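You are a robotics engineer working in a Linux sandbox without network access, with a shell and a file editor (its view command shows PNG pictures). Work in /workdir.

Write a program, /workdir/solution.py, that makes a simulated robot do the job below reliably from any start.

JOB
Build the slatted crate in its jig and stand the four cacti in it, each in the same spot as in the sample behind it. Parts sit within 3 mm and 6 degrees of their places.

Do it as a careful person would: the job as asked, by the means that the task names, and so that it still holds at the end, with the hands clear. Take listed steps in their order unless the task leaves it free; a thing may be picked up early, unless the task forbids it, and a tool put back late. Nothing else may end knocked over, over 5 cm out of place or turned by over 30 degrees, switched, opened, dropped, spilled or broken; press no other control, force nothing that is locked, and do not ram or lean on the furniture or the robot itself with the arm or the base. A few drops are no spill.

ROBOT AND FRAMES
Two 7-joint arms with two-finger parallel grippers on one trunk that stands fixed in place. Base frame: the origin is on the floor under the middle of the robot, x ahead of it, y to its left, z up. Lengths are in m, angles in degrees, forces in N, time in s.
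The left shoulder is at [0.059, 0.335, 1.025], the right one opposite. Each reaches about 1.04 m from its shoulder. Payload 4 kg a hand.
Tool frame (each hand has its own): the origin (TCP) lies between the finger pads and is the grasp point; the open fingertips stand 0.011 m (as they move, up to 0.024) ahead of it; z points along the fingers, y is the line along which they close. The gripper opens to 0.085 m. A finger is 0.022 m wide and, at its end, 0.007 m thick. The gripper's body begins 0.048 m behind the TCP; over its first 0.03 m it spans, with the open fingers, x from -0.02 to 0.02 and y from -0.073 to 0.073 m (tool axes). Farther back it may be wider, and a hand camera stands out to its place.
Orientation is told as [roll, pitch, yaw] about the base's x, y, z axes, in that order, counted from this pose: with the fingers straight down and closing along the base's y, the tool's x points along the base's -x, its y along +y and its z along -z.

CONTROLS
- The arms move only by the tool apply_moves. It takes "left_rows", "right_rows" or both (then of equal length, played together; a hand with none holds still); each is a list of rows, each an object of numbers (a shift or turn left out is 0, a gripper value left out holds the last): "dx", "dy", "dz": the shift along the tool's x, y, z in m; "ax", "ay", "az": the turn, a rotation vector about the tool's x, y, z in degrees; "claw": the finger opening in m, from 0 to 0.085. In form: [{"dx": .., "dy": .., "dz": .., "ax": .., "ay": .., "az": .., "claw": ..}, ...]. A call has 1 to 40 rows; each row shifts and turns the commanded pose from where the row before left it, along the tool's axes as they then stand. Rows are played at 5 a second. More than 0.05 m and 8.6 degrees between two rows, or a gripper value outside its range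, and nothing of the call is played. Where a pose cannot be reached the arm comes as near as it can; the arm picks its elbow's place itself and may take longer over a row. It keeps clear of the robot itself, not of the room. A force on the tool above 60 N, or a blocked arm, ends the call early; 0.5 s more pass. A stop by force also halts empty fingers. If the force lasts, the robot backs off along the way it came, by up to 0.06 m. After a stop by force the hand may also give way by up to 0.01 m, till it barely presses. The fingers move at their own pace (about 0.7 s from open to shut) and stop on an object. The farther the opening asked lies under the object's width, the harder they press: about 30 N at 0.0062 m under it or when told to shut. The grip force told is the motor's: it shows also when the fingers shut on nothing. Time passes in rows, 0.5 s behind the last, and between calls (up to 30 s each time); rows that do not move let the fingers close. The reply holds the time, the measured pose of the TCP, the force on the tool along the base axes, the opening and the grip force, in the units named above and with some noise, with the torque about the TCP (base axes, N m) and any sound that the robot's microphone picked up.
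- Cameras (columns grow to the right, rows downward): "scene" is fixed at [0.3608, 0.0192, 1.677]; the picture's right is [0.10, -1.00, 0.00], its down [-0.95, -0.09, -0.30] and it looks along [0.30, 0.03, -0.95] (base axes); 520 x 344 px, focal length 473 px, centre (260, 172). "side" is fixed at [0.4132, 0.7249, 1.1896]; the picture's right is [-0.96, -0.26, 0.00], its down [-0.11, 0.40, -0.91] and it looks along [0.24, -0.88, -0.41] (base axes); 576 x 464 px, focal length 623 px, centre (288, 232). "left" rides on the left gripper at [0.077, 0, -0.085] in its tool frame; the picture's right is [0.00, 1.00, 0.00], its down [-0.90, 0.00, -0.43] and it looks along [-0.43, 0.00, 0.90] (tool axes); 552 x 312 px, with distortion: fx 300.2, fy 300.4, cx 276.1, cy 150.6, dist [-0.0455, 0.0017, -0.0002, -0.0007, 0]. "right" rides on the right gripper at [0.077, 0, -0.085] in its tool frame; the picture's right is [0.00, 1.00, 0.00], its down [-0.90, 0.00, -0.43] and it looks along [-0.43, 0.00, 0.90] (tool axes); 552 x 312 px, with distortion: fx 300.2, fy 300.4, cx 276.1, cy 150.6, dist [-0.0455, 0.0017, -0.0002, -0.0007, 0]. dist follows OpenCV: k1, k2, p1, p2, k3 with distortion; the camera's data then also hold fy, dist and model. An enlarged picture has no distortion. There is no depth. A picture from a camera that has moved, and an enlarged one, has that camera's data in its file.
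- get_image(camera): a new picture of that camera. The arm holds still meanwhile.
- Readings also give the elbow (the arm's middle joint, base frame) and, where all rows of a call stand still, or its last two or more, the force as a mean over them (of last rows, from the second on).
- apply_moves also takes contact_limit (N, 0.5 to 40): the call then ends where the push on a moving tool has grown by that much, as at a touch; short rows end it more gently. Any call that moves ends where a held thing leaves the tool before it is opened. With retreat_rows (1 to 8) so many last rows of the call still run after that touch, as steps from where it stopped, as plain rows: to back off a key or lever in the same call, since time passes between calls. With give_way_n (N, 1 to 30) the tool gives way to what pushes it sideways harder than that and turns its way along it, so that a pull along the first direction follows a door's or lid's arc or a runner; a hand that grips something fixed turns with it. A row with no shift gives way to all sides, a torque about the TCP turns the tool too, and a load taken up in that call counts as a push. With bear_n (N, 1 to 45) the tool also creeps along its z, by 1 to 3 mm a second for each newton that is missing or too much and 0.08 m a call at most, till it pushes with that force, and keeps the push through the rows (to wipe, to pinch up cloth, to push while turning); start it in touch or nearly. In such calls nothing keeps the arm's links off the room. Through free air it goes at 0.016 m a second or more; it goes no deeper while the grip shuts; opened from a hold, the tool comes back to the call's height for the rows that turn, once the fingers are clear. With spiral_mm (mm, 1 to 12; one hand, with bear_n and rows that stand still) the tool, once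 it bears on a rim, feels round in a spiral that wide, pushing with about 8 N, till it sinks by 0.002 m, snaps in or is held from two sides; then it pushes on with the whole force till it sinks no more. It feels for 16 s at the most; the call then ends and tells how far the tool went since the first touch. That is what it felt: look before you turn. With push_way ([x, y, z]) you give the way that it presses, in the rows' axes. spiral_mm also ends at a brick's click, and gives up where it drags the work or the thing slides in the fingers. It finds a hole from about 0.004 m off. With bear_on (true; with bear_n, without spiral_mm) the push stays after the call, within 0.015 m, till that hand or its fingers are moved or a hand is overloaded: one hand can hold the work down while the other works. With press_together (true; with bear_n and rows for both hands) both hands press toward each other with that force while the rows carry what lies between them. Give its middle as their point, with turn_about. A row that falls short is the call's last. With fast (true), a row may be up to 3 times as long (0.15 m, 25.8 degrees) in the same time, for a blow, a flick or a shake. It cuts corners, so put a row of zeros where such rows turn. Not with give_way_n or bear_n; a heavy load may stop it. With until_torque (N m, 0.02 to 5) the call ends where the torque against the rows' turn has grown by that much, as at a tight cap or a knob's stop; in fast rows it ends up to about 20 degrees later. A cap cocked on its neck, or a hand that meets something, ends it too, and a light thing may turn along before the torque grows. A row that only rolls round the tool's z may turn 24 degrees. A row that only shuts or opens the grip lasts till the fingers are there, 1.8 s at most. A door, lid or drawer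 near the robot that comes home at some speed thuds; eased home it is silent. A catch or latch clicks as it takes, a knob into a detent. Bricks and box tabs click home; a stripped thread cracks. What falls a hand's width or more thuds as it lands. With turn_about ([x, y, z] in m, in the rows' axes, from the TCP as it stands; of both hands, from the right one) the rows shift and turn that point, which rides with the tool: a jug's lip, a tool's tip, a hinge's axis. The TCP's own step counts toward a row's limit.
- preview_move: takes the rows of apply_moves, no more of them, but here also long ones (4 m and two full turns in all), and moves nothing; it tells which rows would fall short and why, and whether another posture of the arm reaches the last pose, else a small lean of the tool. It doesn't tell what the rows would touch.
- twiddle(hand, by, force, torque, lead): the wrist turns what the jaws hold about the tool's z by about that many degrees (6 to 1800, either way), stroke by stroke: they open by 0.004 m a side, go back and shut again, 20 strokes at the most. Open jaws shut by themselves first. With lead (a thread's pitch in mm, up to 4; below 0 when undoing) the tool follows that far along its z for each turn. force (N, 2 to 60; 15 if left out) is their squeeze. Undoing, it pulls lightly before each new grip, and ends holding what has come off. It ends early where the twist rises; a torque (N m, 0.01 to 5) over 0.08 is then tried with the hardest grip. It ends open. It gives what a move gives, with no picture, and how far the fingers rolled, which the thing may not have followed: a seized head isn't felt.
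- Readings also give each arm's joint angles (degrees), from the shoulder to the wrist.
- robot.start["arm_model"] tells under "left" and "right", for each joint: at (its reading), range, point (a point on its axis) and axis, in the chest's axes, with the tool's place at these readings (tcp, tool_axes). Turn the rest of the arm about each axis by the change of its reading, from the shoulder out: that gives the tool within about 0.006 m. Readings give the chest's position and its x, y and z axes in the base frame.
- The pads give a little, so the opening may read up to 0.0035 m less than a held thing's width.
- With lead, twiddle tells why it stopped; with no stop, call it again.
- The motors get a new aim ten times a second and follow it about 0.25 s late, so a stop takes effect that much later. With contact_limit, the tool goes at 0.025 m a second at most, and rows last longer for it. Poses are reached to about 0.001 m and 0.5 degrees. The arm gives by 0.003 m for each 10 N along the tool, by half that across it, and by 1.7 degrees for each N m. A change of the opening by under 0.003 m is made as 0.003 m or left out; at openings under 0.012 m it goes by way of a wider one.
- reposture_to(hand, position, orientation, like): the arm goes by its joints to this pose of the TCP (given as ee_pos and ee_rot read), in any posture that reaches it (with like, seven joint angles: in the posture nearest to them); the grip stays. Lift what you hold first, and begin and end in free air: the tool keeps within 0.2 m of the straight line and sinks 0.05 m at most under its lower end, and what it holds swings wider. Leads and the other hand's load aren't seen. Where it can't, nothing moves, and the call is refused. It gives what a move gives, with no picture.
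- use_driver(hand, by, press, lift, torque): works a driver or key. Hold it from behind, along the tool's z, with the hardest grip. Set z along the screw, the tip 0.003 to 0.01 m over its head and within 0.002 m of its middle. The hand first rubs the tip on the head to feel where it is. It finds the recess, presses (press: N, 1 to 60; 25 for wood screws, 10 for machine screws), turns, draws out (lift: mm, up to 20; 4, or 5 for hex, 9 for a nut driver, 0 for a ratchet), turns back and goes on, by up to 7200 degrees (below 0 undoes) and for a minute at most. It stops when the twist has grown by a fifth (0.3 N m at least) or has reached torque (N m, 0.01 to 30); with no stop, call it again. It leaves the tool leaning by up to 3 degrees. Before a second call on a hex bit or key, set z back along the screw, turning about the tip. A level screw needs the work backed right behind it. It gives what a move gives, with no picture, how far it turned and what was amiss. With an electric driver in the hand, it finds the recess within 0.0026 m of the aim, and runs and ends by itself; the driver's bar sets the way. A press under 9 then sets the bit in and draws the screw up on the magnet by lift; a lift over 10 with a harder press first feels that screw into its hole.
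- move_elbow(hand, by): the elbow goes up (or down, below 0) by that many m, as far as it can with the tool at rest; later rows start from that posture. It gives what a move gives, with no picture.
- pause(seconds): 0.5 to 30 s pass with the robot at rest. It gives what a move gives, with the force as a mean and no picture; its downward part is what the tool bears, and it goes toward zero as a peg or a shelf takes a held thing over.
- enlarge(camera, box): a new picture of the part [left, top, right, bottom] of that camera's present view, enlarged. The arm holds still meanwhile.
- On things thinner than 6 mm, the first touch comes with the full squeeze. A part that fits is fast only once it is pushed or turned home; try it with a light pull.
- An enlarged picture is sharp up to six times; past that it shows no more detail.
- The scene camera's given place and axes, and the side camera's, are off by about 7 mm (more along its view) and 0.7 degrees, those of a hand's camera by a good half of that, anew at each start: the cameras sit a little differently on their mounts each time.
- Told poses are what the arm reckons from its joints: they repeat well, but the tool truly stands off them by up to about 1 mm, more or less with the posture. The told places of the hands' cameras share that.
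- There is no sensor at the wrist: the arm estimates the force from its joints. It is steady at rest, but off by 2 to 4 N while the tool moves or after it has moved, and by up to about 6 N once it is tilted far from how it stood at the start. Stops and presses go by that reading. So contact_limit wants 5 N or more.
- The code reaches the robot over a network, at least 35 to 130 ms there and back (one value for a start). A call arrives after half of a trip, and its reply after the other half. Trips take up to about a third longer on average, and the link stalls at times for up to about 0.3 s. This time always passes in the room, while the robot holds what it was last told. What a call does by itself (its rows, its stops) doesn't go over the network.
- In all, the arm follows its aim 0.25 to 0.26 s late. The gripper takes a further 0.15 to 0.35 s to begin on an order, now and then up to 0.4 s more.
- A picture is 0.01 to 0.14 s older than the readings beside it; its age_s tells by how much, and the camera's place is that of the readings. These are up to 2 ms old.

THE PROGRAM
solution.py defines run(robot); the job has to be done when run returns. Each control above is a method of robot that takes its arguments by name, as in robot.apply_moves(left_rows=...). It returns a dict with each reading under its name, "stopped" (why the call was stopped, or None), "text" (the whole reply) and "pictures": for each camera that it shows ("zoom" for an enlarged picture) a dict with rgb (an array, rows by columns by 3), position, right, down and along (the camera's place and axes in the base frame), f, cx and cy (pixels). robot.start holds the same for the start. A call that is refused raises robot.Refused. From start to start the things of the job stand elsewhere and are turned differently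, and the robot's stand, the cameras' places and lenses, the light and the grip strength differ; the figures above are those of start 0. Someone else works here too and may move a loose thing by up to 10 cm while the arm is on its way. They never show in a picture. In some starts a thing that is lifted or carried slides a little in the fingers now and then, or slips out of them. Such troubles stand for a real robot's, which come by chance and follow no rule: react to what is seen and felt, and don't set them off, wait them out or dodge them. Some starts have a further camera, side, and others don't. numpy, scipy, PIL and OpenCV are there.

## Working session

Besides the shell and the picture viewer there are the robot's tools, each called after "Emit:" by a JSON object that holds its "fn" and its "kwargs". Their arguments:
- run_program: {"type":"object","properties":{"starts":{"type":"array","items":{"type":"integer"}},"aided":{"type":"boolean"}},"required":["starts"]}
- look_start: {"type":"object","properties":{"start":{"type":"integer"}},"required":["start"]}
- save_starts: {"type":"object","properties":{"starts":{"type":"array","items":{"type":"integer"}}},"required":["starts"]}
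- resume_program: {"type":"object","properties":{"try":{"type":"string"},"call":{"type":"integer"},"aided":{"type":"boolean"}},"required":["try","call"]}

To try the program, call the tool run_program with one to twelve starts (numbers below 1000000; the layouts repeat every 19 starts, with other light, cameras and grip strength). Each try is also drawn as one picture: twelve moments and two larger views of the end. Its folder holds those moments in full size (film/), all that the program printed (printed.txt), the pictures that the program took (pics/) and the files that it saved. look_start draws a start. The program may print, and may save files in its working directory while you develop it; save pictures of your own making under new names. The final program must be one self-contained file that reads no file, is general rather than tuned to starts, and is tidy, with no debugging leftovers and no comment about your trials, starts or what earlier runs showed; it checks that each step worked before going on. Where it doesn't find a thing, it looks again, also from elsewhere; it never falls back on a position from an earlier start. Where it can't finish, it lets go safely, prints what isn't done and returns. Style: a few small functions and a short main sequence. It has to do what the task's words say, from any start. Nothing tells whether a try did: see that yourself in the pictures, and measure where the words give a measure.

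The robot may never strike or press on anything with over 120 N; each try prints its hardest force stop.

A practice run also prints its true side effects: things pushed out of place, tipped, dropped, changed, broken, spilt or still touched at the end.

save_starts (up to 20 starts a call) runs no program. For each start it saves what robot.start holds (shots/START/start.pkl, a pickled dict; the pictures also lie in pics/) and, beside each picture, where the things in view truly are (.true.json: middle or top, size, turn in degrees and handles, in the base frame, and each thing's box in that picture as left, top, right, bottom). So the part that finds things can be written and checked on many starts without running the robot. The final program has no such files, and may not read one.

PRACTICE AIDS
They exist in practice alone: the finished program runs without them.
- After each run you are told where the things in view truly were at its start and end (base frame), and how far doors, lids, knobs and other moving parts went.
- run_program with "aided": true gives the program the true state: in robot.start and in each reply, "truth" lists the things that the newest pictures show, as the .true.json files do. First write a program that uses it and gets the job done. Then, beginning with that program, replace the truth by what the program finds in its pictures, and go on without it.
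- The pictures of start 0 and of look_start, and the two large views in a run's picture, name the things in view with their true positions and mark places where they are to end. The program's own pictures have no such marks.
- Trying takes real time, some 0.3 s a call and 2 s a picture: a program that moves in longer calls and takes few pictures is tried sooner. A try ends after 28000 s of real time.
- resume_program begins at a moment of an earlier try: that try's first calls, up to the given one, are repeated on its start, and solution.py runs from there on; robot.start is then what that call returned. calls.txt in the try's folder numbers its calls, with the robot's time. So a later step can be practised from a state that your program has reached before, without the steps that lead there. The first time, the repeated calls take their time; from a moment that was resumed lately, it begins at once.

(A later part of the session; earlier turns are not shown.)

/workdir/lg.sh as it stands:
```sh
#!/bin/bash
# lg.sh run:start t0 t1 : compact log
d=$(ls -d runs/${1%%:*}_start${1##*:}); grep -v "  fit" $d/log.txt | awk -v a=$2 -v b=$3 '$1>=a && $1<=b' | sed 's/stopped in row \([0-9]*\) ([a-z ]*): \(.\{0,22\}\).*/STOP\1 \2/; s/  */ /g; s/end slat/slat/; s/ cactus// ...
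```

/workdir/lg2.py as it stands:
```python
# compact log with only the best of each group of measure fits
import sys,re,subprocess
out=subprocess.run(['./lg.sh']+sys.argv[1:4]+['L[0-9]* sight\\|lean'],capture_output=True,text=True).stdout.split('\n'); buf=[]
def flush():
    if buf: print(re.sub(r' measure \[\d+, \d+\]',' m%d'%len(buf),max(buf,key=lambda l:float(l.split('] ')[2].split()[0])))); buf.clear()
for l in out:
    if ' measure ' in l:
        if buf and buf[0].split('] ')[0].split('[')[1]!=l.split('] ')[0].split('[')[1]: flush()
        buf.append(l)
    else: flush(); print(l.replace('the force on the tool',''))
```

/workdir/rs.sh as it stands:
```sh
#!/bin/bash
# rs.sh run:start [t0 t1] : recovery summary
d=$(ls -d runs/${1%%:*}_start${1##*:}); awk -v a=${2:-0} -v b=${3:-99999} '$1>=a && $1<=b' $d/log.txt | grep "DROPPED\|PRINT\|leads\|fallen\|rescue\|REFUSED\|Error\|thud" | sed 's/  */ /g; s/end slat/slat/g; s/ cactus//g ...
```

```bash
cd /workdir && cat src/a_base.py
```

```text
"""Build the slatted crate in its jig, then stand the four cacti in it as in the sample.

Lengths are in mm, angles in degrees, and poses are 4x4 matrices in the base frame.
A hand's pose has its origin at the shut fingertips, z toward the wrist, y along the
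line on which the fingers close, and the hand camera on its -x side.
"""
import contextlib
import copy
import itertools
import warnings
from collections import namedtuple

import cv2
import numpy as np
from numpy.linalg import inv, norm
from scipy.ndimage import map_coordinates
from scipy.optimize import least_squares
from scipy.spatial.transform import Rotation

warnings.filterwarnings("ignore", "Gimbal lock")
CHANCE = np.random.default_rng(0)


class Stuck(Exception):
    """A step cannot be carried on."""


class Lost(Stuck):
    """A part is not seen where it was last known to be."""

    def __init__(self, part, why):
        super().__init__(why)
        self.part = part


# ---------------------------------------------------------------- geometry

def frames(values):
    """Poses from rows of x, y, z, roll, pitch, yaw."""
    values = np.asarray(values, float)
    poses = np.tile(np.eye(4), values.shape[:-1] + (1, 1))
    poses[..., :3, :3] = Rotation.from_euler("xyz", values[..., 3:], degrees=True).as_matrix()
    poses[..., :3, 3] = values[..., :3]
    return poses


def frame(x=0, y=0, z=0, roll=0, pitch=0, yaw=0):
    return frames([x, y, z, roll, pitch, yaw])


def angles(pose):
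    return Rotation.from_matrix(pose[:3, :3]).as_euler("xyz", degrees=True)


def values_of(pose):
    return np.r_[pose[:3, 3], angles(pose)]


def carry(pose, points):
    """Points given in a frame (or in each of a stack of frames), in the frame's parent."""
    return np.asarray(points, float) @ np.swapaxes(pose[..., :3, :3], -1, -2) + pose[..., None, :3, 3]


def raised(pose, by):
    return frame(z=by) @ pose


def mismatch(pose, goal):
    """Distance and angle between two poses."""
    turn = Rotation.from_matrix(pose[:3, :3].T @ goal[:3, :3]).magnitude()
    return norm(pose[:3, 3] - goal[:3, 3]), np.degrees(turn)


def pieces_of(a, b, step):
    """Short pieces (pairs of points) spread along a line."""
    count = max(1, int(norm(b - a) / step))
    middles = a + np.outer((np.arange(count) + 1) / (count + 1), b - a)
    return np.stack([middles, middles + 0.1 * (b - a) / norm(b - a)], axis=1)


def edges(corners, z, closed=True, step=2.0):
    """Pieces along the rim of a level face; the bright face lies to their left."""
    corners = np.c_[np.array(corners, float), np.full(len(corners), z)]
    sides = zip(corners if closed else corners[:-1], np.roll(corners, -1, axis=0))
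    return np.concatenate([pieces_of(a, b, step) for a, b in sides])


def square(x, y, half_x, half_y):
    return [(x + i * half_x, y + j * half_y) for i, j in ((-1, -1), (1, -1), (1, 1), (-1, 1))]


def circle(x, y, radius, count=20):
    return [(x + radius * np.cos(a), y + radius * np.sin(a)) for a in np.arange(count) * 2 * np.pi / count]


def moved(pose, pieces):
    return carry(pose, pieces.reshape(-1, 3)).reshape(pieces.shape)


def lattice(*axes):
    return np.stack(np.meshgrid(*axes, indexing="ij"), axis=-1).reshape(-1, len(axes)).astype(float)


def ring(half_x, half_y, z):
    shares = np.linspace(-1, 1, 5)
    return np.r_[lattice(half_x * shares, [-half_y, half_y], [z]), lattice([-half_x, half_x], half_y * shares, [z])]


def axis(*heights):
    return lattice([0], [0], heights)


def block(low, high, step, radius=0.0):
    """Spheres (x, y, z, radius) that fill a box."""
    return lattice(*[np.linspace(a, b, int(np.ceil((b - a) / step)) + 1) for a, b in zip(low, high)], [radius])


def shifted(pose, spheres):
    return np.c_[carry(pose, spheres[:, :3]), spheres[:, 3]]


# ---------------------------------------------------------------- the kit

TABLE, OVER_ALL, SILL_EDGE = 730.0, 865.0, 920.0
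QUARTERS = [(1, 1), (1, -1), (-1, 1), (-1, -1)]

# The crate's frame lies in the middle of its floor, level with the tops of the two battens.
HOLES = [frame(17.5 * i, 23 * j, -9) for i, j in QUARTERS]
SIDE_SEATS = [frame(-50.6, 0, 59, yaw=90), frame(50.6, 0, 59, yaw=-90)]
SLAT_SEATS = [frame(0, y, 9.5 + 19 * level) for level in range(3) for y in (-58, 58)]
SOCKET_EDGES = np.concatenate([edges(square(41.5 * i, 58 * j, 3.7, 3.7)[::-1], 0, step=1.2) for i, j in QUARTERS])
HOLE_EDGES = np.concatenate([edges(circle(*hole[:2, 3], 11.4)[::-1], -3.1) for hole in HOLES])
FLOOR_EDGES = np.concatenate([SOCKET_EDGES, HOLE_EDGES])

# A side's frame lies over the middle of its top slat, level with the post tops; y points outward.
POST_EDGES = np.concatenate(
    [edges(line, 0, False, 1.0) for x in (-58, 58) for line in (
        [(x - 6, -2), (x - 6, -14.5), (x - 3, -14.5)], [(x + 3, -14.5), (x + 6, -14.5), (x + 6, -2)],
        [(x - 2, -9.9), (x + 2, -9.9)])])
SIDE_EDGES = np.concatenate([POST_EDGES, edges([(-50, -1.5), (50, -1.5)], -4, False, 2.5),
                             edges([(66, -1.5), (66, 1.5), (-66, 1.5), (-66, -1.5)], -4, False, 2.5)])
WALL_EDGES = np.concatenate([moved(seat, SIDE_EDGES) for seat in SIDE_SEATS])

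# An end slat's frame lies in its middle, with x along it.
HALF_SLAT = np.concatenate([edges([(-32, -1.5), (32, -1.5)], 8, False, 1.5),
                            edges([(33, -1.3), (38.3, -1.3)], 9.5, False, 1.2),
                            edges([(-38.3, -1.3), (-33, -1.3)], 9.5, False, 1.2),
                            edges([(39.9, -1.2), (39.9, 1.2)], 8, False, 0.3)])
SLAT_EDGES = np.concatenate([HALF_SLAT, moved(frame(yaw=180), HALF_SLAT)])
SLAT_RIM = np.concatenate([moved(frame(roll=90) @ frame(yaw=yaw), edges(line, 0, False, step)) for yaw in (0, 180)
                           for line, step in (([(-32, -8), (32, -8)], 1.5), ([(39.9, -7.5), (39.9, 7.5)], 0.5),
                                              ([(33.5, -9.5), (38, -9.5)], 1), ([(-38, -9.5), (-33.5, -9.5)], 1))])

TOP_EDGES = np.concatenate([WALL_EDGES] + [moved(seat, SLAT_EDGES) for seat in SLAT_SEATS[-2:]])

# Where the parts stand in their racks, whose frames lie on the table under their middles.
SIDE_SLOTS = [frame(x, 0, 73, yaw=-90) for x in (-17.5, 30.5)]
SLAT_SLOTS = [frame(x, y, 14.5) for y in (-36, 0, 36) for x in (-57, 57)]

# The parts as boxes (low corner, high corner).
SIDE_BOXES = ([((-66, -1.5, low), (66, 1.5, high)) for low, high in ((-20, -4), (-39, -23), (-58, -42), (-68, -60.5))]
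              + [((x - 6, -14.5, -59), (x + 6, -1.5, 0)) for x in (-58, 58)]
              + [((x - 3, -12, -67), (x + 3, -6, -59)) for x in (-58, 58)])
SLAT_BOXES = [((-39.9, -1.5, -8), (39.9, 1.5, 8))] + [
    ((x - 3, -1.5, z), (x + 3, 1.5, z + 1.5)) for x in (-36, 36) for z in (-9.5, 8)]
BATTEN_BOXES = [((-49, y - 7, -12), (49, y + 7, 0)) for y in (-59, 59)]
WALL_BOXES = np.array([((x - 1.5, -66, -9), (x + 1.5, 66, 55)) for x in (-50.6, 50.6)]
                      + [((-50, y - 1.5, 0), (50, y + 1.5, 56)) for y in (-58, 58)])

# The tops of the jig with the floor in it, and of the racks.
JIG_BULK = np.r_[block((-68, -85, -12), (68, 85, -12), 10), block((-52, -68, 0), (52, 68, 0), 10)]
SIDE_RACK_BULK = np.concatenate([block((-49, -78, 5), (49, 78, 5), 10)] + [
    block((x - 8, y - 9, 14), (x + 8, y + 9, 14), 9) for x in (-26.5, 21.5) for y in (-58, 58)])
SLAT_RACK_BULK = np.concatenate([block((-109, -57, 5), (109, 57, 5), 10)] + [
    shifted(slot, block((-35, -6.5, -2), (35, 6.5, -2), 14)) for slot in SLAT_SLOTS])


# ---------------------------------------------------------------- hands and cameras

TIP, WRIST, UPPER_ARM, FOREARM, REACH = 24.0, 333.5, 421.0, 314.5, 732.0
TOOL_AXES = np.diag([-1.0, 1.0, -1.0])
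SQUEEZE, AJAR = 8, 6
USUAL = np.array([-30.0, 15.0, -32.0, 92.0, 8.0, 75.0, 156.0])  # joint angles with the elbow up and a little outward
ARM_PLAY = np.array([0.6, 0.6, 0.6, 0.2, 0.2, 0.2])


def tuck(opening):
    """How far the fingertips draw back as they open."""
    return 57 - np.sqrt(57 ** 2 - (opening / 2 - 6) ** 2)


def hand_boxes(opening):
    """The hand's bulk as boxes (low corner, high corner)."""
    gap = opening / 2
    half = [((-11, gap, tuck(opening)), (11, gap + 12, 36)), ((-14, gap, 36), (14, gap + 22, 42)),
            ((-14, gap, 42), (14, gap + 36, 57)), ((-19, gap, 57), (19, gap + 48, 72)),
            ((-19, 0, 72), (19, 68, 115))]
    other = [((x0, -y1, z0), (x1, -y0, z1)) for (x0, y0, z0), (x1, y1, z1) in half]
    rest = [((-46, -46, 115), (46, 46, 380)), ((30, -17, 102), (56, 17, 142)),
            ((-101, -20, 102), (-40, 20, 140)), ((-85, -47, 148), (0, 47, 195))]
    return np.array(half + other + rest, float)


def hand_bulk(opening, step):
    return np.concatenate([block(low, high, step) for low, high in hand_boxes(opening)])


def struck(boxes, eye, points, within=np.inf):
    """Which lines of sight run into a box, within that share of the way to their points."""
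    spans = (boxes[:, :, None] - eye) / (points - eye)
    entry, leave = spans.min(axis=1).max(axis=2), spans.max(axis=1).min(axis=2)
    return ((0 < entry) & (entry < np.minimum(leave, within))).any(axis=0)


def ramp(value, low, high):
    return np.clip((value - low) / (high - low), 0, 1)


class View:
    """One undistorted picture, with its camera's pose, its colour maps and what is hidden in it."""

    def __init__(self, picture, mount, hands):
        self.told = np.eye(4)
        axes = np.column_stack([picture[key] for key in ("right", "down", "along")])
        self.told[:3, :3] = Rotation.from_matrix(axes).as_matrix()
        self.told[:3, 3] = 1000 * np.asarray(picture["position"])
        self.pose = self.told @ mount
        self.f, self.centre = picture["f"], np.array([picture["cx"], picture["cy"]]) - 0.5
        self.rgb = np.asarray(picture["rgb"], np.float32)
        self.white = self.rgb.min(axis=2)
        self.shades = np.log(cv2.GaussianBlur(self.rgb, (0, 0), 0.8) + 6)
        red, green, blue = np.moveaxis(self.shades, 2, 0)
        plant = ramp(green - (red + blue) / 2, 0.14, 0.28) * ramp(green - np.maximum(red, blue), 0.02, 0.10)
        self.colours = {
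            "green": plant,
            "red": ramp(red - green, 0.05, 0.35),
            "yellow": ramp(np.minimum(red, green) - blue, 0.30, 0.50) * (1 - plant),
            "pink": ramp(np.minimum(red - 0.1, blue + 0.1) - green, 0.08, 0.20),
            "blue": ramp(blue - red, 0.15, 0.55),
            "grey": (1 - ramp(abs(blue - red), 0.15, 0.32)) * (1 - plant),
            "board": ramp(red - blue, 0.18, 0.36),
            "table": ramp(blue - red, 0.05, 0.20),
            "white": ramp(self.white, 110, 180) * (1 - ramp(blue - red, 0.10, 0.25)),
        }
        self.colours["pale"] = (ramp(blue - red, 0.25, 0.12) * ramp(red - blue, 0.45, 0.28) * (1 - plant)
                                * ramp(self.white, 35, 65))
        self.screens, self.free = [], np.ones(self.white.shape, np.uint8)
        for pose, opening in hands:
            self.hide(pose, hand_boxes(opening))

    def hide(self, pose, boxes):
        """Count as hidden what lies behind some boxes, given in that frame."""
        boxes = np.add(boxes, [[-1.5], [1.5]])
        self.screens.append((inv(pose) @ self.pose, boxes))
        for low, high in boxes:
            corners = carry(pose, lattice(*zip(low, high)))
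            if carry(inv(self.pose), corners)[:, 2].min() > 5:
                blot(self.free, self.pixels(corners))

    def pixels(self, points):
        local = (points - self.pose[:3, 3]) @ self.pose[:3, :3]
        return self.centre + self.f * local[..., :2] / np.maximum(local[..., 2:], 1.0)

    def rays(self, pixels):
        return np.c_[(pixels - self.centre) / self.f, np.ones(len(pixels))] @ self.pose[:3, :3].T

    def scale(self, point):
        """Pixels for each mm at that point."""
        return self.f / max(carry(inv(self.pose), [point])[0, 2], 20.0)

    def with_fingers(self):
        """The same view, with nothing counted as hidden."""
        view = copy.copy(self)
        view.screens = []
        return view

    def since(self, earlier):
        """The same view, with colours only where it differs from an earlier one taken from the same place."""
        pixels = lattice(*map(np.arange, self.white.shape))[:, ::-1]
        there = earlier.pixels(self.pose[:3, 3] + 470 * self.rays(pixels)).reshape(*self.white.shape, 2)
        old = cv2.remap(earlier.shades, there.astype(np.float32), None, cv2.INTER_LINEAR, None, cv2.BORDER_REPLICATE)
        new = self.shades - np.median(self.shades - old, axis=(0, 1))
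        change = ramp(np.maximum(new - cv2.dilate(old, None), cv2.erode(old, None) - new).mean(axis=2), 0.02, 0.08)
        change = cv2.morphologyEx(change, cv2.MORPH_CLOSE, None, iterations=4)
        view = copy.copy(self)
        view.colours = {name: colour * change for name, colour in self.colours.items()}
        return view

    def sees(self, points):
        """Which points lie in the picture, with no screen before them."""
        seen = read(np.ones_like(self.free), self.pixels(points), order=0) > 0
        for camera, boxes in self.screens:
            seen &= ~struck(boxes, camera[:3, 3], carry(camera @ inv(self.pose), points), 1)
        return seen

    def clear_of(self, bodies, points):
        """Which points lie, in the picture, outside the outlines of some bodies made of spheres."""
        free = np.ones_like(self.free)
        for spheres in bodies:
            corners = spheres[:, None, :3] + (spheres[:, None, 3:] + 1) * np.r_[np.eye(3), -np.eye(3)]
            blot(free, self.pixels(corners.reshape(-1, 3)))
        return read(free, self.pixels(points), order=0) > 0


def blot(image, pixels):
    cv2.fillConvexPoly(image, cv2.convexHull(pixels.round().astype(np.int32)), 0)


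def read(image, pixels, order=1):
    return map_coordinates(image, [pixels[..., 1], pixels[..., 0]], order=order)


class Hand:
    """One arm with its gripper and its camera."""

    def __init__(self, robot, name):
        self.robot, self.name, self.reading = robot, name, robot.start
        self.side = 1 if name == "left" else -1
        self.other = self.load = None
        self.aim = self.pose
        self.shoulder = 1000 * (np.array(robot.start["chest position"]) + robot.start["arm_model"][name]["point"][1])
        self.mount = np.eye(4)
        self.lens = View(robot.start["pictures"][name], self.mount, [])
        self.camera = inv(self.pose) @ self.lens.told

    @property
    def pose(self):
        position = 1000 * np.array(self.reading[self.name + "_ee_pos"])
        return frame(*position, *self.reading[self.name + "_ee_rot"]) @ frame(z=-TIP)

    @property
    def opening(self):
        return 1000 * self.reading[self.name + "_gripper_width"]

    def holds(self, grip):
        """Whether something of about the grip's width keeps the fingers from the opening that they shut to."""
        return max(grip.width - SQUEEZE, 0) + 1.4 < self.opening < grip.width + 5

    def spheres(self):
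        """The bulk of the hand and the forearm."""
        wrist, elbow = carry(self.pose, axis(WRIST))[0], 1000 * np.array(self.reading[self.name + "_elbow"])
        return np.r_[shifted(self.pose, hand_bulk(self.opening, 25)), np.linspace([*wrist, 62], [*elbow, 62], 12)]

    def turn_of(self, pose):
        """Roll, pitch and yaw, the yaw counted the way round that this wrist can turn."""
        roll, pitch, yaw = angles(pose)
        return np.array([roll, pitch, self.side * ((self.side * yaw + 25) % 360 - 25)])

    def stretch(self, pose):
        return norm(carry(pose, [(0, 0, WRIST)])[0] - self.shoulder)

    def strain(self, pose):
        """A cost for taking a pose with the elbow up; infinite beyond the joints' ranges."""
        arm = carry(pose, [(0, 0, WRIST)])[0] - self.shoulder
        span, bearing = norm(arm), np.arctan2(arm[1], arm[0])
        if span > REACH:
            return np.inf
        slope = np.arcsin(arm[2] / span) - np.arccos((span ** 2 + FOREARM ** 2 - UPPER_ARM ** 2) / (2 * span * FOREARM))
        ahead, _, up = -pose[:3, 2] @ frame(pitch=-np.degrees(slope), yaw=np.degrees(bearing))[:3, :3]
        twist = self.side * (self.turn_of(pose)[2] - np.degrees(bearing))
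        if up > -0.35 or ahead < -0.33 or not 15 < twist < 335:
            return np.inf
        return max(span - 680, 0) ** 2 / 700

    def reaching(self, pose, pivot):
        """The pose, leant about a point toward the shoulder as far as it takes to reach it."""
        hinge = np.cross(pose[:3, 2], self.shoulder - pivot)
        lean = np.eye(4)
        lean[:3, :3] = Rotation.from_rotvec(hinge / norm(hinge), degrees=True).as_matrix()
        for _ in range(40):
            if self.stretch(pose) > REACH - 4:
                pose = frame(*pivot) @ lean @ frame(*-pivot) @ pose
        return pose

    def play(self, rows, **limits):
        for first in range(0, len(rows), 40):
            self.reading = self.robot.apply_moves(**{self.name + "_rows": rows[first:first + 40]}, **limits)
            if self.reading["stopped"] or "out of reach" in self.reading["text"]:
                return False
        return True

    def course(self, goal, step=30.0):
        """The poses on the way to a goal, with the wrist on a straight line."""
        here = self.aim
        turns = np.array([self.turn_of(here), self.turn_of(goal)])
        wrists = np.array([carry(pose, [(0, 0, WRIST)])[0] for pose in (here, goal)])
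        length = max(norm(wrists[1] - wrists[0]), mismatch(here, goal)[0])
        count = int(max(length / step, np.abs(turns[1] - turns[0]).sum() / 7.5)) + 1
        blends = np.linspace([1, 0], [0, 1], count + 1)[1:]
        poses = frames(np.c_[blends @ wrists, blends @ turns]) @ frame(z=-WRIST)
        poses[:, 2, 3] = blends @ [here[2, 3], goal[2, 3]]
        return poses

    def move(self, goal, step=30.0, opening=None, **limits):
        """Go to a pose; False if that was cut short."""
        rows, last = [], self.aim @ frame(z=TIP)
        for pose in self.course(goal, step):
            tool = pose @ frame(z=TIP)
            change = inv(last) @ tool
            shift = TOOL_AXES @ change[:3, 3] / 1000
            turn = TOOL_AXES @ Rotation.from_matrix(change[:3, :3]).as_rotvec(degrees=True)
            rows.append(dict(zip(("dx", "dy", "dz", "ax", "ay", "az"), map(float, [*shift, *turn]))))
            last = tool
        if opening is not None:
            rows[0]["claw"] = opening / 1000
        free = self.play(rows + [{"dx": 0.0}], **limits)
        # Rows start from the pose last aimed at. The arm's own play is only partly chased, a push not at all.
        gap = values_of(inv(goal) @ self.pose)
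        self.aim = goal if free and limits else goal @ frames(gap - 0.7 * np.clip(gap, -ARM_PLAY, ARM_PLAY))
        if self.load and not self.holds(self.load.grip):
            self.load = None
            raise Stuck("it slipped out of the fingers")
        return free

    def feel(self, goal, step, force):
        """Move until a touch of that force, and leave no push behind; False if there was such a touch."""
        free = self.move(goal, step, contact_limit=force)
        if free and self.pose[2, 3] - goal[2, 3] > 1.8:
            self.move(self.pose)
        return free

    def grip(self, opening):
        self.load = None
        self.play([{"claw": opening / 1000}, {"dx": 0.0}])

    def aiming(self, target, distance, yaw, pitch):
        """The pose from which the camera has the target in the middle of its picture."""
        pose = frame(*target, pitch=pitch, yaw=yaw) @ frame(*-carry(self.camera, [(0, 0, distance)])[0])
        return self.reaching(pose, np.array(target))

    def over(self, pose, by):
        """The pose drawn back along the fingers' faces: upward, or from under the window sill along the fingers."""
        up = (0, 0, 1) - pose[2, 1] * pose[:3, 1] if pose[0, 3] < SILL_EDGE - 20 else pose[:3, 2]
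        pose = frame(*by * up / norm(up)) @ pose
        return self.reaching(pose, pose[:3, 3])

    def hanging(self, pose):
        """The pose with the fingers straight down under the same wrist, and at the same height."""
        tip = np.array([*carry(pose, [(0, 0, WRIST)])[0, :2], pose[2, 3]])
        return self.reaching(frame(*tip, yaw=angles(pose)[2]), tip)

    def aloft(self, pose, height):
        """The pose lifted to a height for travelling, and drawn back from under the window sill."""
        tip = np.array([min(pose[0, 3], SILL_EDGE - 75), pose[1, 3], max(pose[2, 3], height)])
        return self.reaching(frame(*(tip - pose[:3, 3])) @ pose, tip)

    def travel(self, goal, height=OVER_ALL + 20, opening=None):
        """Go up, across and down to a pose."""
        if mismatch(self.pose, goal)[0] < 25 and mismatch(self.pose, goal)[1] < 20:
            return self.move(goal, 8, opening)
        return (self.move(self.aloft(self.pose, height), 15) and self.move(self.aloft(goal, height), 30, opening)
                and self.move(goal, 15))

    def go(self, goal, height=OVER_ALL + 20, opening=None):
        """Travel to a pose; if that is cut short, start afresh from the usual posture."""
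        if not self.travel(goal, height, opening):
            self.rest()
            if not self.travel(goal, height, opening):
                raise Stuck("the hand was stopped on its way")

    def rest(self):
        """Go aside, with the arm in its usual posture."""
        place = frame(450, 360 * self.side, 1020, yaw=20 * self.side)
        if mismatch(self.pose, place)[0] > 5:
            self.move(self.aloft(self.pose, OVER_ALL + (60 if self.load else 20)), 15)
            self.move(place)
        if mismatch(self.pose, place)[0] > 5 or np.abs(self.reading[self.name + "_joint angles"] - USUAL).max() > 30:
            self.reading = self.robot.reposture_to(
                hand=self.name, position=(carry(place, axis(TIP))[0] / 1000).tolist(),
                orientation=angles(place).tolist(), like=USUAL.tolist())
            self.aim = self.pose

    def look(self, points=None, margin=12.0):
        """A picture, enlarged to the given points with that margin round them."""
        self.reading = self.robot.pause(seconds=0.5)
        size = np.array(self.lens.white.shape[::-1], float)
        middle, span = size / 2, size
        if points is not None:
            self.lens.pose = self.pose @ self.camera @ self.mount
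            pixels = np.clip(self.lens.pixels(points), 0, size)
            low, high = pixels.min(axis=0), pixels.max(axis=0)
            extent = high - low + 2 * margin * self.lens.scale(points.mean(axis=0))
            span = size * np.clip((extent / size).max(), 0.2, 1)
            middle = np.clip((low + high) / 2, span / 2, size - span / 2)
        box = [int(round(v)) for v in (*(middle - span / 2), *(middle + span / 2))]
        picture = self.robot.enlarge(camera=self.name, box=box)["pictures"]["zoom"]
        return View(picture, self.mount, [(hand.pose, hand.opening) for hand in (self, self.other)])
```

```bash
cd /workdir && cat src/c_parts.py
```

```text
# ---------------------------------------------------------------- the cacti

def beads(*lines):
    """Spheres (x, y, z, radius) strung along lines whose corners are given the same way."""
    return np.concatenate([np.linspace(a, b, int(norm(np.subtract(a, b)) / 2) + 2)[:-1]
                           for line in lines for a, b in zip(line, line[1:])] + [[line[-1] for line in lines]])


def stem(x, y, top, radius):
    return [(x, y, 28, radius), (x, y, top - radius, radius)]


def branch(x, fork, top):
    return [(x / 2, 0, fork, 3.4), (x, 0, fork, 3.4), (x, 0, top - 3.4, 3.4)]


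# A cactus's frame lies under the middle of its pot. Each kind has its green stems, its flower, the
# colours of pot and flower, and the width, heights and directions at which the plant can be held.
Kind = namedtuple("Kind", "stems flower pot bloom width heights turns")
ALL_ROUND = range(0, 360, 15)
KINDS = {
    "barrel": Kind(beads([(0, 0, 33, 12), (0, 0, 40.5, 13.2), (0, 0, 45.5, 12.8)]), [(0, 0, 58, 4)],
                   "red", "pink", 25, (41, 46), ALL_ROUND),
    "cluster": Kind(beads(stem(1.1, 5.2, 78, 4.9), stem(-4, -2.5, 68.5, 5.4), stem(5.8, -2.8, 54, 4.4)),
                    [(-4, -2.5, 70, 3.4)], "grey", "white", 19, (50, 55), range(-3, 357, 60)),
    "column": Kind(beads(stem(0, 0, 80, 7.5)), [(0, 0, 82, 3.8)], "yellow", "yellow", 14.5, (58, 65), ALL_ROUND),
    "saguaro": Kind(beads(stem(0, 0, 92.3, 6.2), branch(12, 55, 81), branch(-12, 64.5, 84)), [],
                    "blue", None, 12.5, (66, 74), (-9, 0, 9, 171, 180, 189)),
}
POT = np.concatenate([np.c_[circle(0, 0, radius), [z] * 20] for radius, z in ((9.4, 0), (13.5, 17), (13.5, 25.5))])
SOIL_EDGES = edges(circle(0, 0, 11.6, 30)[::-1], 25.5, step=1.2)


def hidden(points, eye, spheres):
    """Which points have a sphere on their line of sight, in front of them or behind."""
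    sight = (points - eye) / norm(points - eye, axis=1, keepdims=True)
    centres = spheres[:, :3] - eye
    return ((centres ** 2).sum(axis=1) - (sight @ centres.T) ** 2 < (spheres[:, 3] - 0.03) ** 2).any(axis=1)


def crown(kind):
    """The pattern of a cactus's top."""
    x, y, z, radius = kind.stems[kind.stems[:, 2].argmax()]
    pattern = [("green", 1, (x, y, z + radius) - axis(10, 16, 22))]
    if kind.flower:
        return pattern + [(kind.bloom, 1, kind.flower[0][:3] + 1.5 * lattice([-1, 1], [-1, 1], [0]))]
    return pattern + [("green", 0.5, axis(z, z + 3))]


def cactus_model(kind, close=False):
    """The outlines of the green stems and of the pot; for a close fit, also the soil's edge and a grey pot's sheen."""
    stems, plant = kind.stems, np.array([*kind.stems, *kind.flower])

    def model(view, pose):
        eye = carry(inv(pose), [view.pose[:3, 3]])[0]
        distance = norm(stems[:, :3] - eye, axis=1, keepdims=True)
        sight, sine = (stems[:, :3] - eye) / distance, stems[:, 3:] / distance
        across = np.cross(sight, (0, 0, 1))
        across /= norm(across, axis=1, keepdims=True)
        normals = np.array([c * across + s * np.cross(sight, across) for c, s in circle(0, 0, 1, 40)])
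        points = (stems[:, :3] + stems[:, 3:] * (normals * np.sqrt(1 - sine ** 2) - sight * sine)).reshape(-1, 3)
        green = np.stack([points, points + 0.1 * np.cross(normals, sight).reshape(-1, 3)], axis=1)
        pot = view.pixels(carry(pose, POT)).astype(np.float32)
        hull = POT[cv2.convexHull(pot, clockwise=True, returnPoints=False)[:, 0]]
        sides = zip(hull, np.roll(hull, -1, axis=0))
        near = SOIL_EDGES[close & (SOIL_EDGES[:, 0, :2] @ eye[:2] > 0)]
        rim = np.concatenate([pieces_of(a, b, 2.0) for a, b in sides] + [near])
        glaze = 1.3 * view.colours[kind.pot] + (view.white / 30 if close and kind.pot == "grey" else 0)
        return [(1.3 * view.colours["green"], green[~hidden(points, eye, plant) & (points[:, 2] > 27)]),
                (glaze, rim[~hidden(rim[:, 0], eye, plant)])]
    return model


# ---------------------------------------------------------------- the parts

def slat_outline(view, pose):
    """A slat before any background: its top if seen edge-on, else the rim of what looks like its face."""
    eye = carry(inv(pose), [view.pose[:3, 3]])[0]
    if abs(eye[1]) < 20:
        return wooden(SLAT_EDGES)(view, pose)
    face, halves = int(np.sign(eye[1])), []
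    rim = SLAT_RIM[:, ::-face] + [0, 1.4 * face, 0]
    for half in (-1, 1):
        probes = view.pixels(carry(pose, lattice(half * np.arange(16, 34, 2), [1.5 * face], np.arange(-7, 3))))
        shade = [np.median(read(view.shades[..., channel], probes)) for channel in range(3)]
        halves.append((-1.5 * ramp(norm(view.shades - shade, axis=2), 0.08, 0.45), rim[half * rim[:, 0, 0] > 0]))
    return halves


# A grip is the hand's pose in the part's frame, the openings to hold, take and let go, a cost,
# and whether it is one for a fallen part, where the fingertips may land on what the part lies on.
Grip = namedtuple("Grip", "pose width wide loose cost fallen", defaults=[False])


def grip_at(height, depth, yaw, pitch, width, cost=0.0):
    """A grip on the part's z axis at that height, with the fingertips so deep beyond it."""
    pose = frame(z=height, yaw=yaw, pitch=pitch) @ frame(z=-depth)
    return Grip(pose, width, width + 11, max(width + 6, 13), cost + abs(pitch - 6) / 15)


class Part:
    """A thing to be moved, with its pose as last seen and its seat in the crate's frame.

    slack, wobble and settle bound how far it may be off on the table, in the hand and (about its foot) in
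    its seat. rise is the lift that frees it. Over its seat, entry is the height at which it is lined up,
    clear the one from which it is tried, pokes times between two looks, and leeway the one to let go at.
    Once fallen, it is known by its look and shape, and can be taken by its spans: each a point, the axis
    that is to run between the fingers, and a width."""
    turns, foot, middle, pokes, leeway, tolerance, flat = (0,), frame(), frame(), 1, 3, (3, 3, 3), True

    def __init__(self, name, pose, seat):
        self.name, self.pose, self.seat, self.done = name, pose, seat, False
        self.grip = self.held = None
        self.slot, self.misses = pose, []

    def spheres(self):
        return shifted(self.pose, self.bulk)

    @property
    def tilt(self):
        return np.degrees(np.arccos(np.clip(self.pose[2, 2], -1, 1)))

    @property
    def clear(self):
        return self.entry

    def swap(self, twin):
        """Change roles with a like part: each keeps its seat."""
        self.pose, twin.pose = twin.pose, self.pose
        self.slot, twin.slot = twin.slot, self.slot
        self.misses, twin.misses = twin.misses, self.misses

    def centre(self, pose):
        return (pose @ self.middle)[:3, 3]

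    def lowest(self, pose):
        return (shifted(pose, self.bulk) @ [0, 0, 1, -1]).min()

    def resting(self, pose, ground=TABLE):
        """The pose, lifted as far as it reaches into the ground."""
        return raised(pose, max(ground - self.lowest(pose), 0))

    def standing(self, view, guess, spread):
        """Its upright pose near a guess, and the agreement; the top of a wooden part must also have its colour."""
        pose, score = locate([view], self.model, guess, spread)
        if self.flat:
            top = carry(pose, self.top)
            shades = read(view.colours["pale"], view.pixels(top))[view.sees(top)]
            score *= shades.sum() / (len(shades) + 0.2)
        return pose, score

    def fallen_grips(self):
        """Grips from above by which it can be picked up as it lies."""
        for point, along, width in self.spans:
            across = np.cross(self.pose[:3, along], self.pose[:3, 1] if self.flat else (0, 0, 1))
            middle = carry(self.pose, [point])[0] - (0, 0, width / 2 * abs(across[2]))
            heading, wide = np.degrees(np.arctan2(across[0], -across[1])), min(width + 11, 85)
            rolls = [] if abs(across[2]) > 0.6 else [0, -9, 9, -18, 18] if width < 30 else [0]
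            for yaw, roll, pitch, shift in itertools.product([0, 180], rolls, range(-24, 25, 12), [0, -7, 7]):
                pose = frame(*middle, yaw=heading + yaw) @ frame(shift, 0, 0, roll, pitch) @ frame(z=-6 - tuck(width))
                cost = abs(roll) / 4 + abs(pitch) / 8 + abs(shift) / 2
                yield Grip(inv(self.pose) @ pose, width, wide, wide, cost, True)

    def squared(self, held):
        """Its pose in the hand as the jaws leave it: free only to slide and turn in the plane between them."""
        return frames(values_of(held @ self.grip.pose) * [1, 0, 1, 0, 1, 0]) @ inv(self.grip.pose)

    def apart(self, pose, other):
        """The farthest that any point of the part goes from one pose to the other."""
        return norm(carry(pose, self.bulk[:, :3]) - carry(other, self.bulk[:, :3]), axis=1).max()


class Side(Part):
    model = outline = staticmethod(wooden(SIDE_EDGES))
    boxes, shape = SIDE_BOXES, staticmethod(wireframe(SIDE_BOXES))
    look = [("pale", 1, lattice([-62, -30, 0, 30, 62], [0], [-52, -31, -8])),
            ("pale", 1, lattice([-58, 58], [-12], [-3, -30, -56])),
            ("pale", -2, np.r_[lattice([-74, 74], [-6], [-5, -30, -60]), lattice([-36, 0, 36], [0], [1, -73])])]
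    top = lattice(np.arange(-60, 61, 10), [0], [-4])
    spans = [((x, 0, -36), 0, 64) for x in (-34, 34)] + [((x, -8, z), 2, 12) for z in (-36, -16) for x in (-58, 58)]
    bulk = np.concatenate([block((-64, 0, -66), (64, 0, -6), 12, 2)]
                          + [block((x, -8, -60), (x, -8, -6), 9, 6.5) for x in (-58, 58)])
    grips = [grip_at(-12, 10, yaw, pitch, 3) for yaw in (0, 180) for pitch in range(-30, 31, 5)]
    slack, wobble, settle = (10, 12, 0.9, 0.5, 0.5, 4), (6, 0.4, 9, 0, 6, 0), (1.5, 0.8, 6, 7, 4, 0.8)
    rise, entry, clear, pokes, foot, middle = 40, 28, 13, 6, frame(0, -9, -59), frame(z=-31)


class Slat(Part):
    model, outline = staticmethod(wooden(SLAT_EDGES)), staticmethod(slat_outline)
    boxes, shape = SLAT_BOXES, staticmethod(wireframe(SLAT_BOXES))
    look = [("pale", 1, lattice([-36, -18, 0, 18, 36], [0], [-6, 0, 6])),
            ("pale", -1, np.r_[lattice([-45, 45], [0], [-5, 0, 5]), lattice([-26, -9, 9, 26], [0], [-12, 12])])]
    top = lattice(np.arange(-36, 37, 6), [0], [8])
    spans = [((-31, 0, 0), 0, 19), ((31, 0, 0), 0, 19), ((0, 0, 0), 2, 80)]
    bulk = block((-38, 0, -7.5), (38, 0, 6.5), 10, 1.5)
    grips = [grip_at(25, 26 / np.cos(np.radians(pitch)) - 11 * abs(np.tan(np.radians(pitch))), yaw, pitch, 3)
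             for yaw in (0, 180) for pitch in range(-18, 19, 3)]
    slack, wobble, settle = (30, 12, 0.9, 0.5, 0.5, 4), (6, 0.4, 8, 0, 6, 0), (2, 3, 10, 0.5, 16, 6)
    turns, rise, leeway = (0, 180), 30, 6

    @property
    def entry(self):
        return 75 - self.seat[2, 3]


class Cactus(Part):
    slack, wobble, settle = (10, 10, 0.9, 0.5, 0.5, 25), (5, 2.5, 9, 1.5, 6, 20), (4, 4, 7, 10, 10, 20)
    turns, entry, leeway = range(0, 360, 30), 76, 4.5
    middle, tolerance, flat = frame(z=42), (3.5, 3.5, 5), False

    def __init__(self, name, seat):
        super().__init__(name + " cactus", None, seat)
        self.kind = kind = KINDS[name]
        self.model = self.outline = cactus_model(kind, close=True)
        self.shape, self.spans = cactus_model(kind), [((0, 0, 17), 2, 27), ((0, 0, 38), 2, kind.width)]
        self.bulk = np.array([*kind.stems[::2], *kind.flower, (0, 0, 10, 10.5), (0, 0, 20, 14)])
        top = (self.bulk[:, 2] + self.bulk[:, 3]).max()
        self.rise = top - kind.heights[0] + 24
        self.look = [("green", 2, kind.stems[kind.stems[:, 2] > 32][::2, :3]),
                     ("green", -1, axis(6, 14, top + 6)), (kind.pot, 1, np.r_[axis(4, 12), ring(6, 6, 18)[::2]]),
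                     *crown(kind)]
        self.grips = [grip_at(height, 12, yaw, pitch, kind.width, 0.5 * shallow) for yaw in kind.turns
                      for shallow, height in enumerate(kind.heights) for pitch in range(-40, 41, 8)]
        self.grips += [grip_at(22, 8, yaw, pitch, 27, 2) for yaw in ALL_ROUND for pitch in (-48, 48)]
```

```bash
cd /workdir && python3 lg2.py 055:59 780 1130 | cut -c1-220 | head -150
```

```text
 792 state 491 slat
 792 plan slat 0.5 left [0 12. 180.5] [0 12. 180.] 3 [677.5 -47.3 795.3] 0.0s
 806 L124 look_ov [498] slat d [0.3 -1.5 0.4 0 0.1 -0.9] 0.99 [626.7 230.6 744.9 0 0.1 -0.5] true [626. 231. 744.] top 754 yaw -90.0 tilt 0
 810 #500 l 8 [626.9 230.5 769. ] F [0.3, -0.4, 0.7] w 14.0 g 0.1 
 812 #501 l [626.9 230.5 769.1] F [0.3, -0.3, 0.8] w 2.8 g 30.0 
 817 #504 l [626.3 230.4 873. ] F [1.1, -1.5, -1.4] w 0.0 g 27.7 STOP6 the held thing left th
 817 PRINT slat: it slipped out of the fingers
 835 state 518 slat
 835 plan slat 0.5 left [0 11.9 179.5] [0 12. 180.] 3 [677.5 -47.3 795.3] 0.0s
 850 L133 look_ov [525] slat d [-0.4 0.1 0.1 0 0 0 ] 0.99 [626.3 230.7 745. 0 0.1 -0.4] true [626. 231. 745.] top 754 yaw -90.0 tilt 0
 853 #527 l 8 [626.3 231.2 769.6] F [1.5, -1.5, -1.5] w 14.0 g 0.1 
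 855 #528 l [626.3 230.7 769.5] F [0.9, -2.7, -2.4] w 3.1 g 29.8 
 875 #535 r [678.7 -224.4 993.7] F [1.7, 0.5, 0.4] w 5.9 g 0.1 STOP39 the held thing left th
 877 L136 m3 slat d [-4.1 -0.3 6.1 0 -0.7 0 ] 0.55 [680.5 -46.8 829.2 0.1 0.6 0.5] true [679. -47. 776.] top 786 yaw -90.0 tilt 0
 879 PRINT slat: it slipped out of the fingers
 905 state 555 slat
 905 plan slat 0.0 right [0 6. -180.] [0 6. -180.] 3 [677.5 -47.3 795.3] 0.1s
 919 L147 look_ov [562] slat d [-10.7 -4. 0.1 0 0 0 ] 0.73 [666.8 -51.3 795.4 0 0 0 ] true [679. -47. 776.] top 786 yaw -90.0 tilt 0
 919 plan slat 0.0 right [0 6. -180.] [0 6. -180.] 3 [677.5 -47.3 795.3] 0.1s
 921 L148 look_ov [565] slat d [12.7 4.6 -0.1 0 0 0 ] 0.54 [679.5 -46.7 795.3 0 0 0 ] true [679. -47. 776.] top 786 yaw -90.0 tilt 0
 921 plan slat 0.0 right [0 6. -180.] [0 6. -180.] 3 [677.5 -47.3 795.3] 0.1s
 924 L149 look_ov [568] slat d [17.3 0.2 0 0 0 0.3] 0.72 [696.8 -46.5 795.3 0 0.1 0.3] true [679. -47. 776.] top 786 yaw -90.0 tilt 0
 924 plan slat 2.5 right [0 5.9 -179.7] [0 6. -180.] 3 [677.5 -47.3 795.3] 0.1s
 927 L150 look_ov [571] slat d [-26.5 0.1 -0.1 0 0 -0.3] 0.51 [670.2 -46.6 795.2 0 0.1 0 ] true [679. -47. 776.] top 786 yaw -90.0 tilt 0
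 927 plan slat 0.0 right [0 5.9 -180. ] [0 6. -180.] 3 [677.5 -47.3 795.3] 0.2s
 932 L151 look_ov [576] slat d [20.4 0.3 -0.1 0 0 0.1] 0.70 [690.6 -46.3 795.1 0 0.1 0.1] true [679. -47. 776.] top 786 yaw -90.0 tilt 0
 932 plan slat 0.0 right [0 5.9 -179.9] [0 6. -180.] 3 [677.5 -47.3 795.3] 0.1s
 935 L152 look_ov [579] slat d [-0.2 -5.3 0 0 0 -0.2] 0.56 [690.4 -51.5 795.1 0 0.1 -0.1] true [679. -47. 776.] top 786 yaw -90.0 tilt 0
 939 #581 r 8 [690.5 -51. 819.4] F [1.6, 0.2, -0.5] w 14.0 g 0.1 
 941 #582 r [690.5 -51. 819.5] F [1.6, 0.2, -0.5] w 0.0 g 28.1 
 942 #583 r [690.5 -51. 819.5] F [1.6, 0.2, -0.5] w 14.0 g 0.1 
 945 #585 r [690.5 -50.9 821.4] F [1.2, 0.8, -0.9] w 0.0 g 27.9 
 946 #586 r [690.5 -50.9 821.4] F [1.2, 0.8, -0.9] w 14.0 g 0.0 
 948 PRINT slat: the fingers did not get hold of it
 975 leads X0 [('d slat', [0.661, -0.116, 0.734], 75)]
 1000 fallen fallen X1 slat [661.3 -114.1 735.2] mid [660.5 -114.4 737.3] tilt 98 true [661. -116. 734.] tilt 75 0.94
 1023 state 638 slat
 1023 rescue right w 19 [634.2 -128.2 728.7 0 12. -152.8] meet [590.5 -120. 925. -49.7 0.6 -175.2] [617.5 -119.3 927.8 -48.8 11.2 5.4] 1.2s
 1038 L161 look_ov [645] slat d [1. 0.3 0 0 0 0.3] 0.97 [661.5 -114. 737.3 -97.8 -2.6 27.9] true [661. -116. 734.] top 739 yaw -59.0 tilt 75
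 1038 L162 look_ov [645] slat d [-0.4 -0.2 -1. -0.1 0 0 ] 0.98 [661.2 -114.2 736.3 -97.9 -2.5 27.9] true [661. -116. 734.] top 739 yaw -59.0 tilt 75
 1042 #647 r 8 [631.2 -130.2 754.9] F [0.0, 0.3, 5.3] w 30.0 g 0.1 
 1046 #649 r [631.1 -130.2 755.6] F [0.8, 1.5, 3.1] w 18.5 g 35.1 
 1064 #658 l [620.5 183.6 998.9] F [0.2, 0.5, -2.5] w 24.9 g 0.0 STOP2 the held thing left th
 1064 PRINT slat: the hands cannot be brought together
 1065 PRINT slat: it slipped out of the fingers
 1083 state 673 slat
 1083 rescue right w 19 [634.9 -128.1 727.7 0 12. -152.5] meet [590.5 -120. 925. -49.8 0.6 -175.3] [617.5 -119.3 927.8 -48.8 11.2 5.4] 2.6s
 1098 L171 look_ov [680] slat d [6.1 -5.9 0 0 0 -1.9] 0.11 [667.3 -120.1 736.3 -97.9 -2.5 25.9] true [679. -47. 776.] top 786 yaw -90.0 tilt 0
 1098 L172 look_ov [680] slat d [0.2 -0.1 0 0 0 0 ] 0.11 [667.5 -120.3 736.4 -97.9 -2.6 25.9] true [679. -47. 776.] top 786 yaw -90.0 tilt 0
 1098 PRINT slat: it is not where it was seen
 1125 leads X2 [('d slat', [0.646, -0.199, 0.731], 90)]
```

```bash
cd /workdir && python3 lg2.py 055:59 1130 1400 | cut -c1-220 | head -80; echo; ./rs.sh 055:57; echo; ./rs.sh 055:64
```

```text
 1152 fallen fallen X3 slat [647. -197.7 731.8] mid [645. -197.8 734.6] tilt 87 true [646. -199. 731.] tilt 90 0.90
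 1176 state 731 slat
 1176 rescue right w 19 [673.4 -188.9 729. 0 -12. -162.6] meet [643.8 -122.8 928.6 -45.3 3.4 173.3] [617.5 -119.3 927.8 41.9 19.6 169.5] 1.2s
 1191 L181 look_ov [738] slat d [4.1 0.6 0 0 0 -0.1] 0.97 [649.1 -197.2 734.6 86.9 1.6 -162.8] true [646. -199. 731.] top 733 yaw -72.0 tilt 90
 1191 L182 look_ov [738] slat d [-1.4 -0.3 -1.3 -0.9 0.9 0 ] 0.97 [647.7 -197.5 733.2 87.5 0.5 -162.8] true [646. -199. 731.] top 733 yaw -72.0 tilt 90
 1195 #740 r 8 [681.7 -187.1 754.9] F [-2.3, 1.9, 4.4] w 30.0 g 0.7 
 1198 #742 r [682.1 -187.1 757.3] F [1.3, 1.4, 2.2] w 10.9 g 0.1 STOP2 the held thing left th
 1199 #743 r [682.1 -187.1 757.2] F [0.5, 1.6, -0.6] w 29.7 g 0.0 
 1202 #745 r [682.4 -187.2 759.8] F [-0.2, 2.4, -0.7] w 10.9 g 0.1 
 1203 #746 r [682.4 -187.2 759.8] F [-0.3, 2.4, -0.6] w 29.7 g 0.0 
 1205 PRINT slat: the fingers did not get hold of it
 1232 leads X4 [('d slat', [0.646, -0.198, 0.731], 90)]
 1258 fallen fallen X5 slat [646.8 -196.4 732. ] mid [644.7 -196.9 734.9] tilt 87 true [646. -198. 731.] tilt 90 0.90
 1282 state 798 slat
 1282 rescue right w 19 [672.6 -186.9 729.3 0 -12. -160.2] meet [643.8 -122.8 928.6 -45.3 3.4 173.3] [617.5 -119.3 927.8 41.9 19.6 169.5] 1.2s
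 1298 L191 look_ov [805] slat d [4.5 1.1 0 0 0 0 ] 0.97 [649.1 -195.8 734.9 -86.9 -1.7 19.8] true [646. -198. 731.] top 733 yaw -71.0 tilt 90
 1298 L192 look_ov [805] slat d [-1.2 -0.3 -1.2 -0.8 0.7 0 ] 0.97 [647.9 -196.1 733.7 -87.4 -0.7 19.8] true [646. -198. 731.] top 733 yaw -71.0 tilt 90
 1302 #807 r 8 [681.1 -184. 754.8] F [-1.4, 2.0, 3.1] w 30.8 g 0.3 
 1305 #809 r [681.4 -183.4 757.2] F [-0.1, 2.0, -1.1] w 14.0 g 0.1 STOP2 the held thing left th
 1307 PRINT slat: it slipped out of the fingers
 1326 state 824 slat
 1326 rescue right w 19 [675.9 -186. 727.7 0 -12. -160.2] meet [643.9 -122.5 928.4 -45.5 3.4 173.4] [617.5 -119.3 927.8 42.3 18.9 170.3] 1.3s
 1341 L201 look_ov [831] slat d [1. -2.8 0 0 0 -1.4] 0.95 [649. -198.9 733.7 -87.4 -0.7 18.3] true [646. -201. 731.] top 733 yaw 32.0 tilt 90
 1341 L202 look_ov [831] slat d [-1. -0.2 -1.1 -0.5 0.4 -0.1] 0.95 [647.9 -199.2 732.6 -87.8 -0.1 18.3] true [646. -201. 731.] top 733 yaw 32.0 tilt 90
 1346 #833 r 8 [680.9 -188.3 754.8] F [-0.3, 1.4, -0.6] w 30.0 g 0.0 STOP12  
 1349 #835 r [680.9 -187.6 755.6] F [-0.7, 1.4, -1.4] w 17.9 g 35.0 
 1358 #839 r [600.6 -360.2 955.1] F [0.6, 1.5, -0.9] w 4.5 g 0.1 STOP10 the held thing left th
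 1358 PRINT slat: it slipped out of the fingers
 1375 state 853 slat
 1375 rescue right w 19 [676.2 -189.8 726.3 0 -12. -161.7] meet [644. -122.3 928.3 -45.6 3.4 173.4] [617.5 -119.3 927.8 42.6 18.5 170.8] 1.5s
 1390 L211 look_ov [860] slat d [8.8 -6.1 0 0 0 -1.1] 0.08 [656.8 -205.2 732.6 -87.8 -0.1 17.1] true [679. -47. 776.] top 786 yaw -90.0 tilt 0
 1390 L212 look_ov [860] slat d [0.7 0.4 -0.6 0 0.4 0 ] 0.09 [657.5 -204.8 732. -87.7 0.3 17.2] true [679. -47. 776.] top 786 yaw -90.0 tilt 0
 1390 PRINT slat: it is not where it was seen


 723 PRINT slat: it slipped out of the fingers

 700 PRINT slat: it slipped out of the fingers
 832 #533 apply l [740 144 898] F [-0.8, 0.2, 0] w 0 g 28 stopped in row 8 (left hand): the held thing left the tool; the commanded pose is now the me
```

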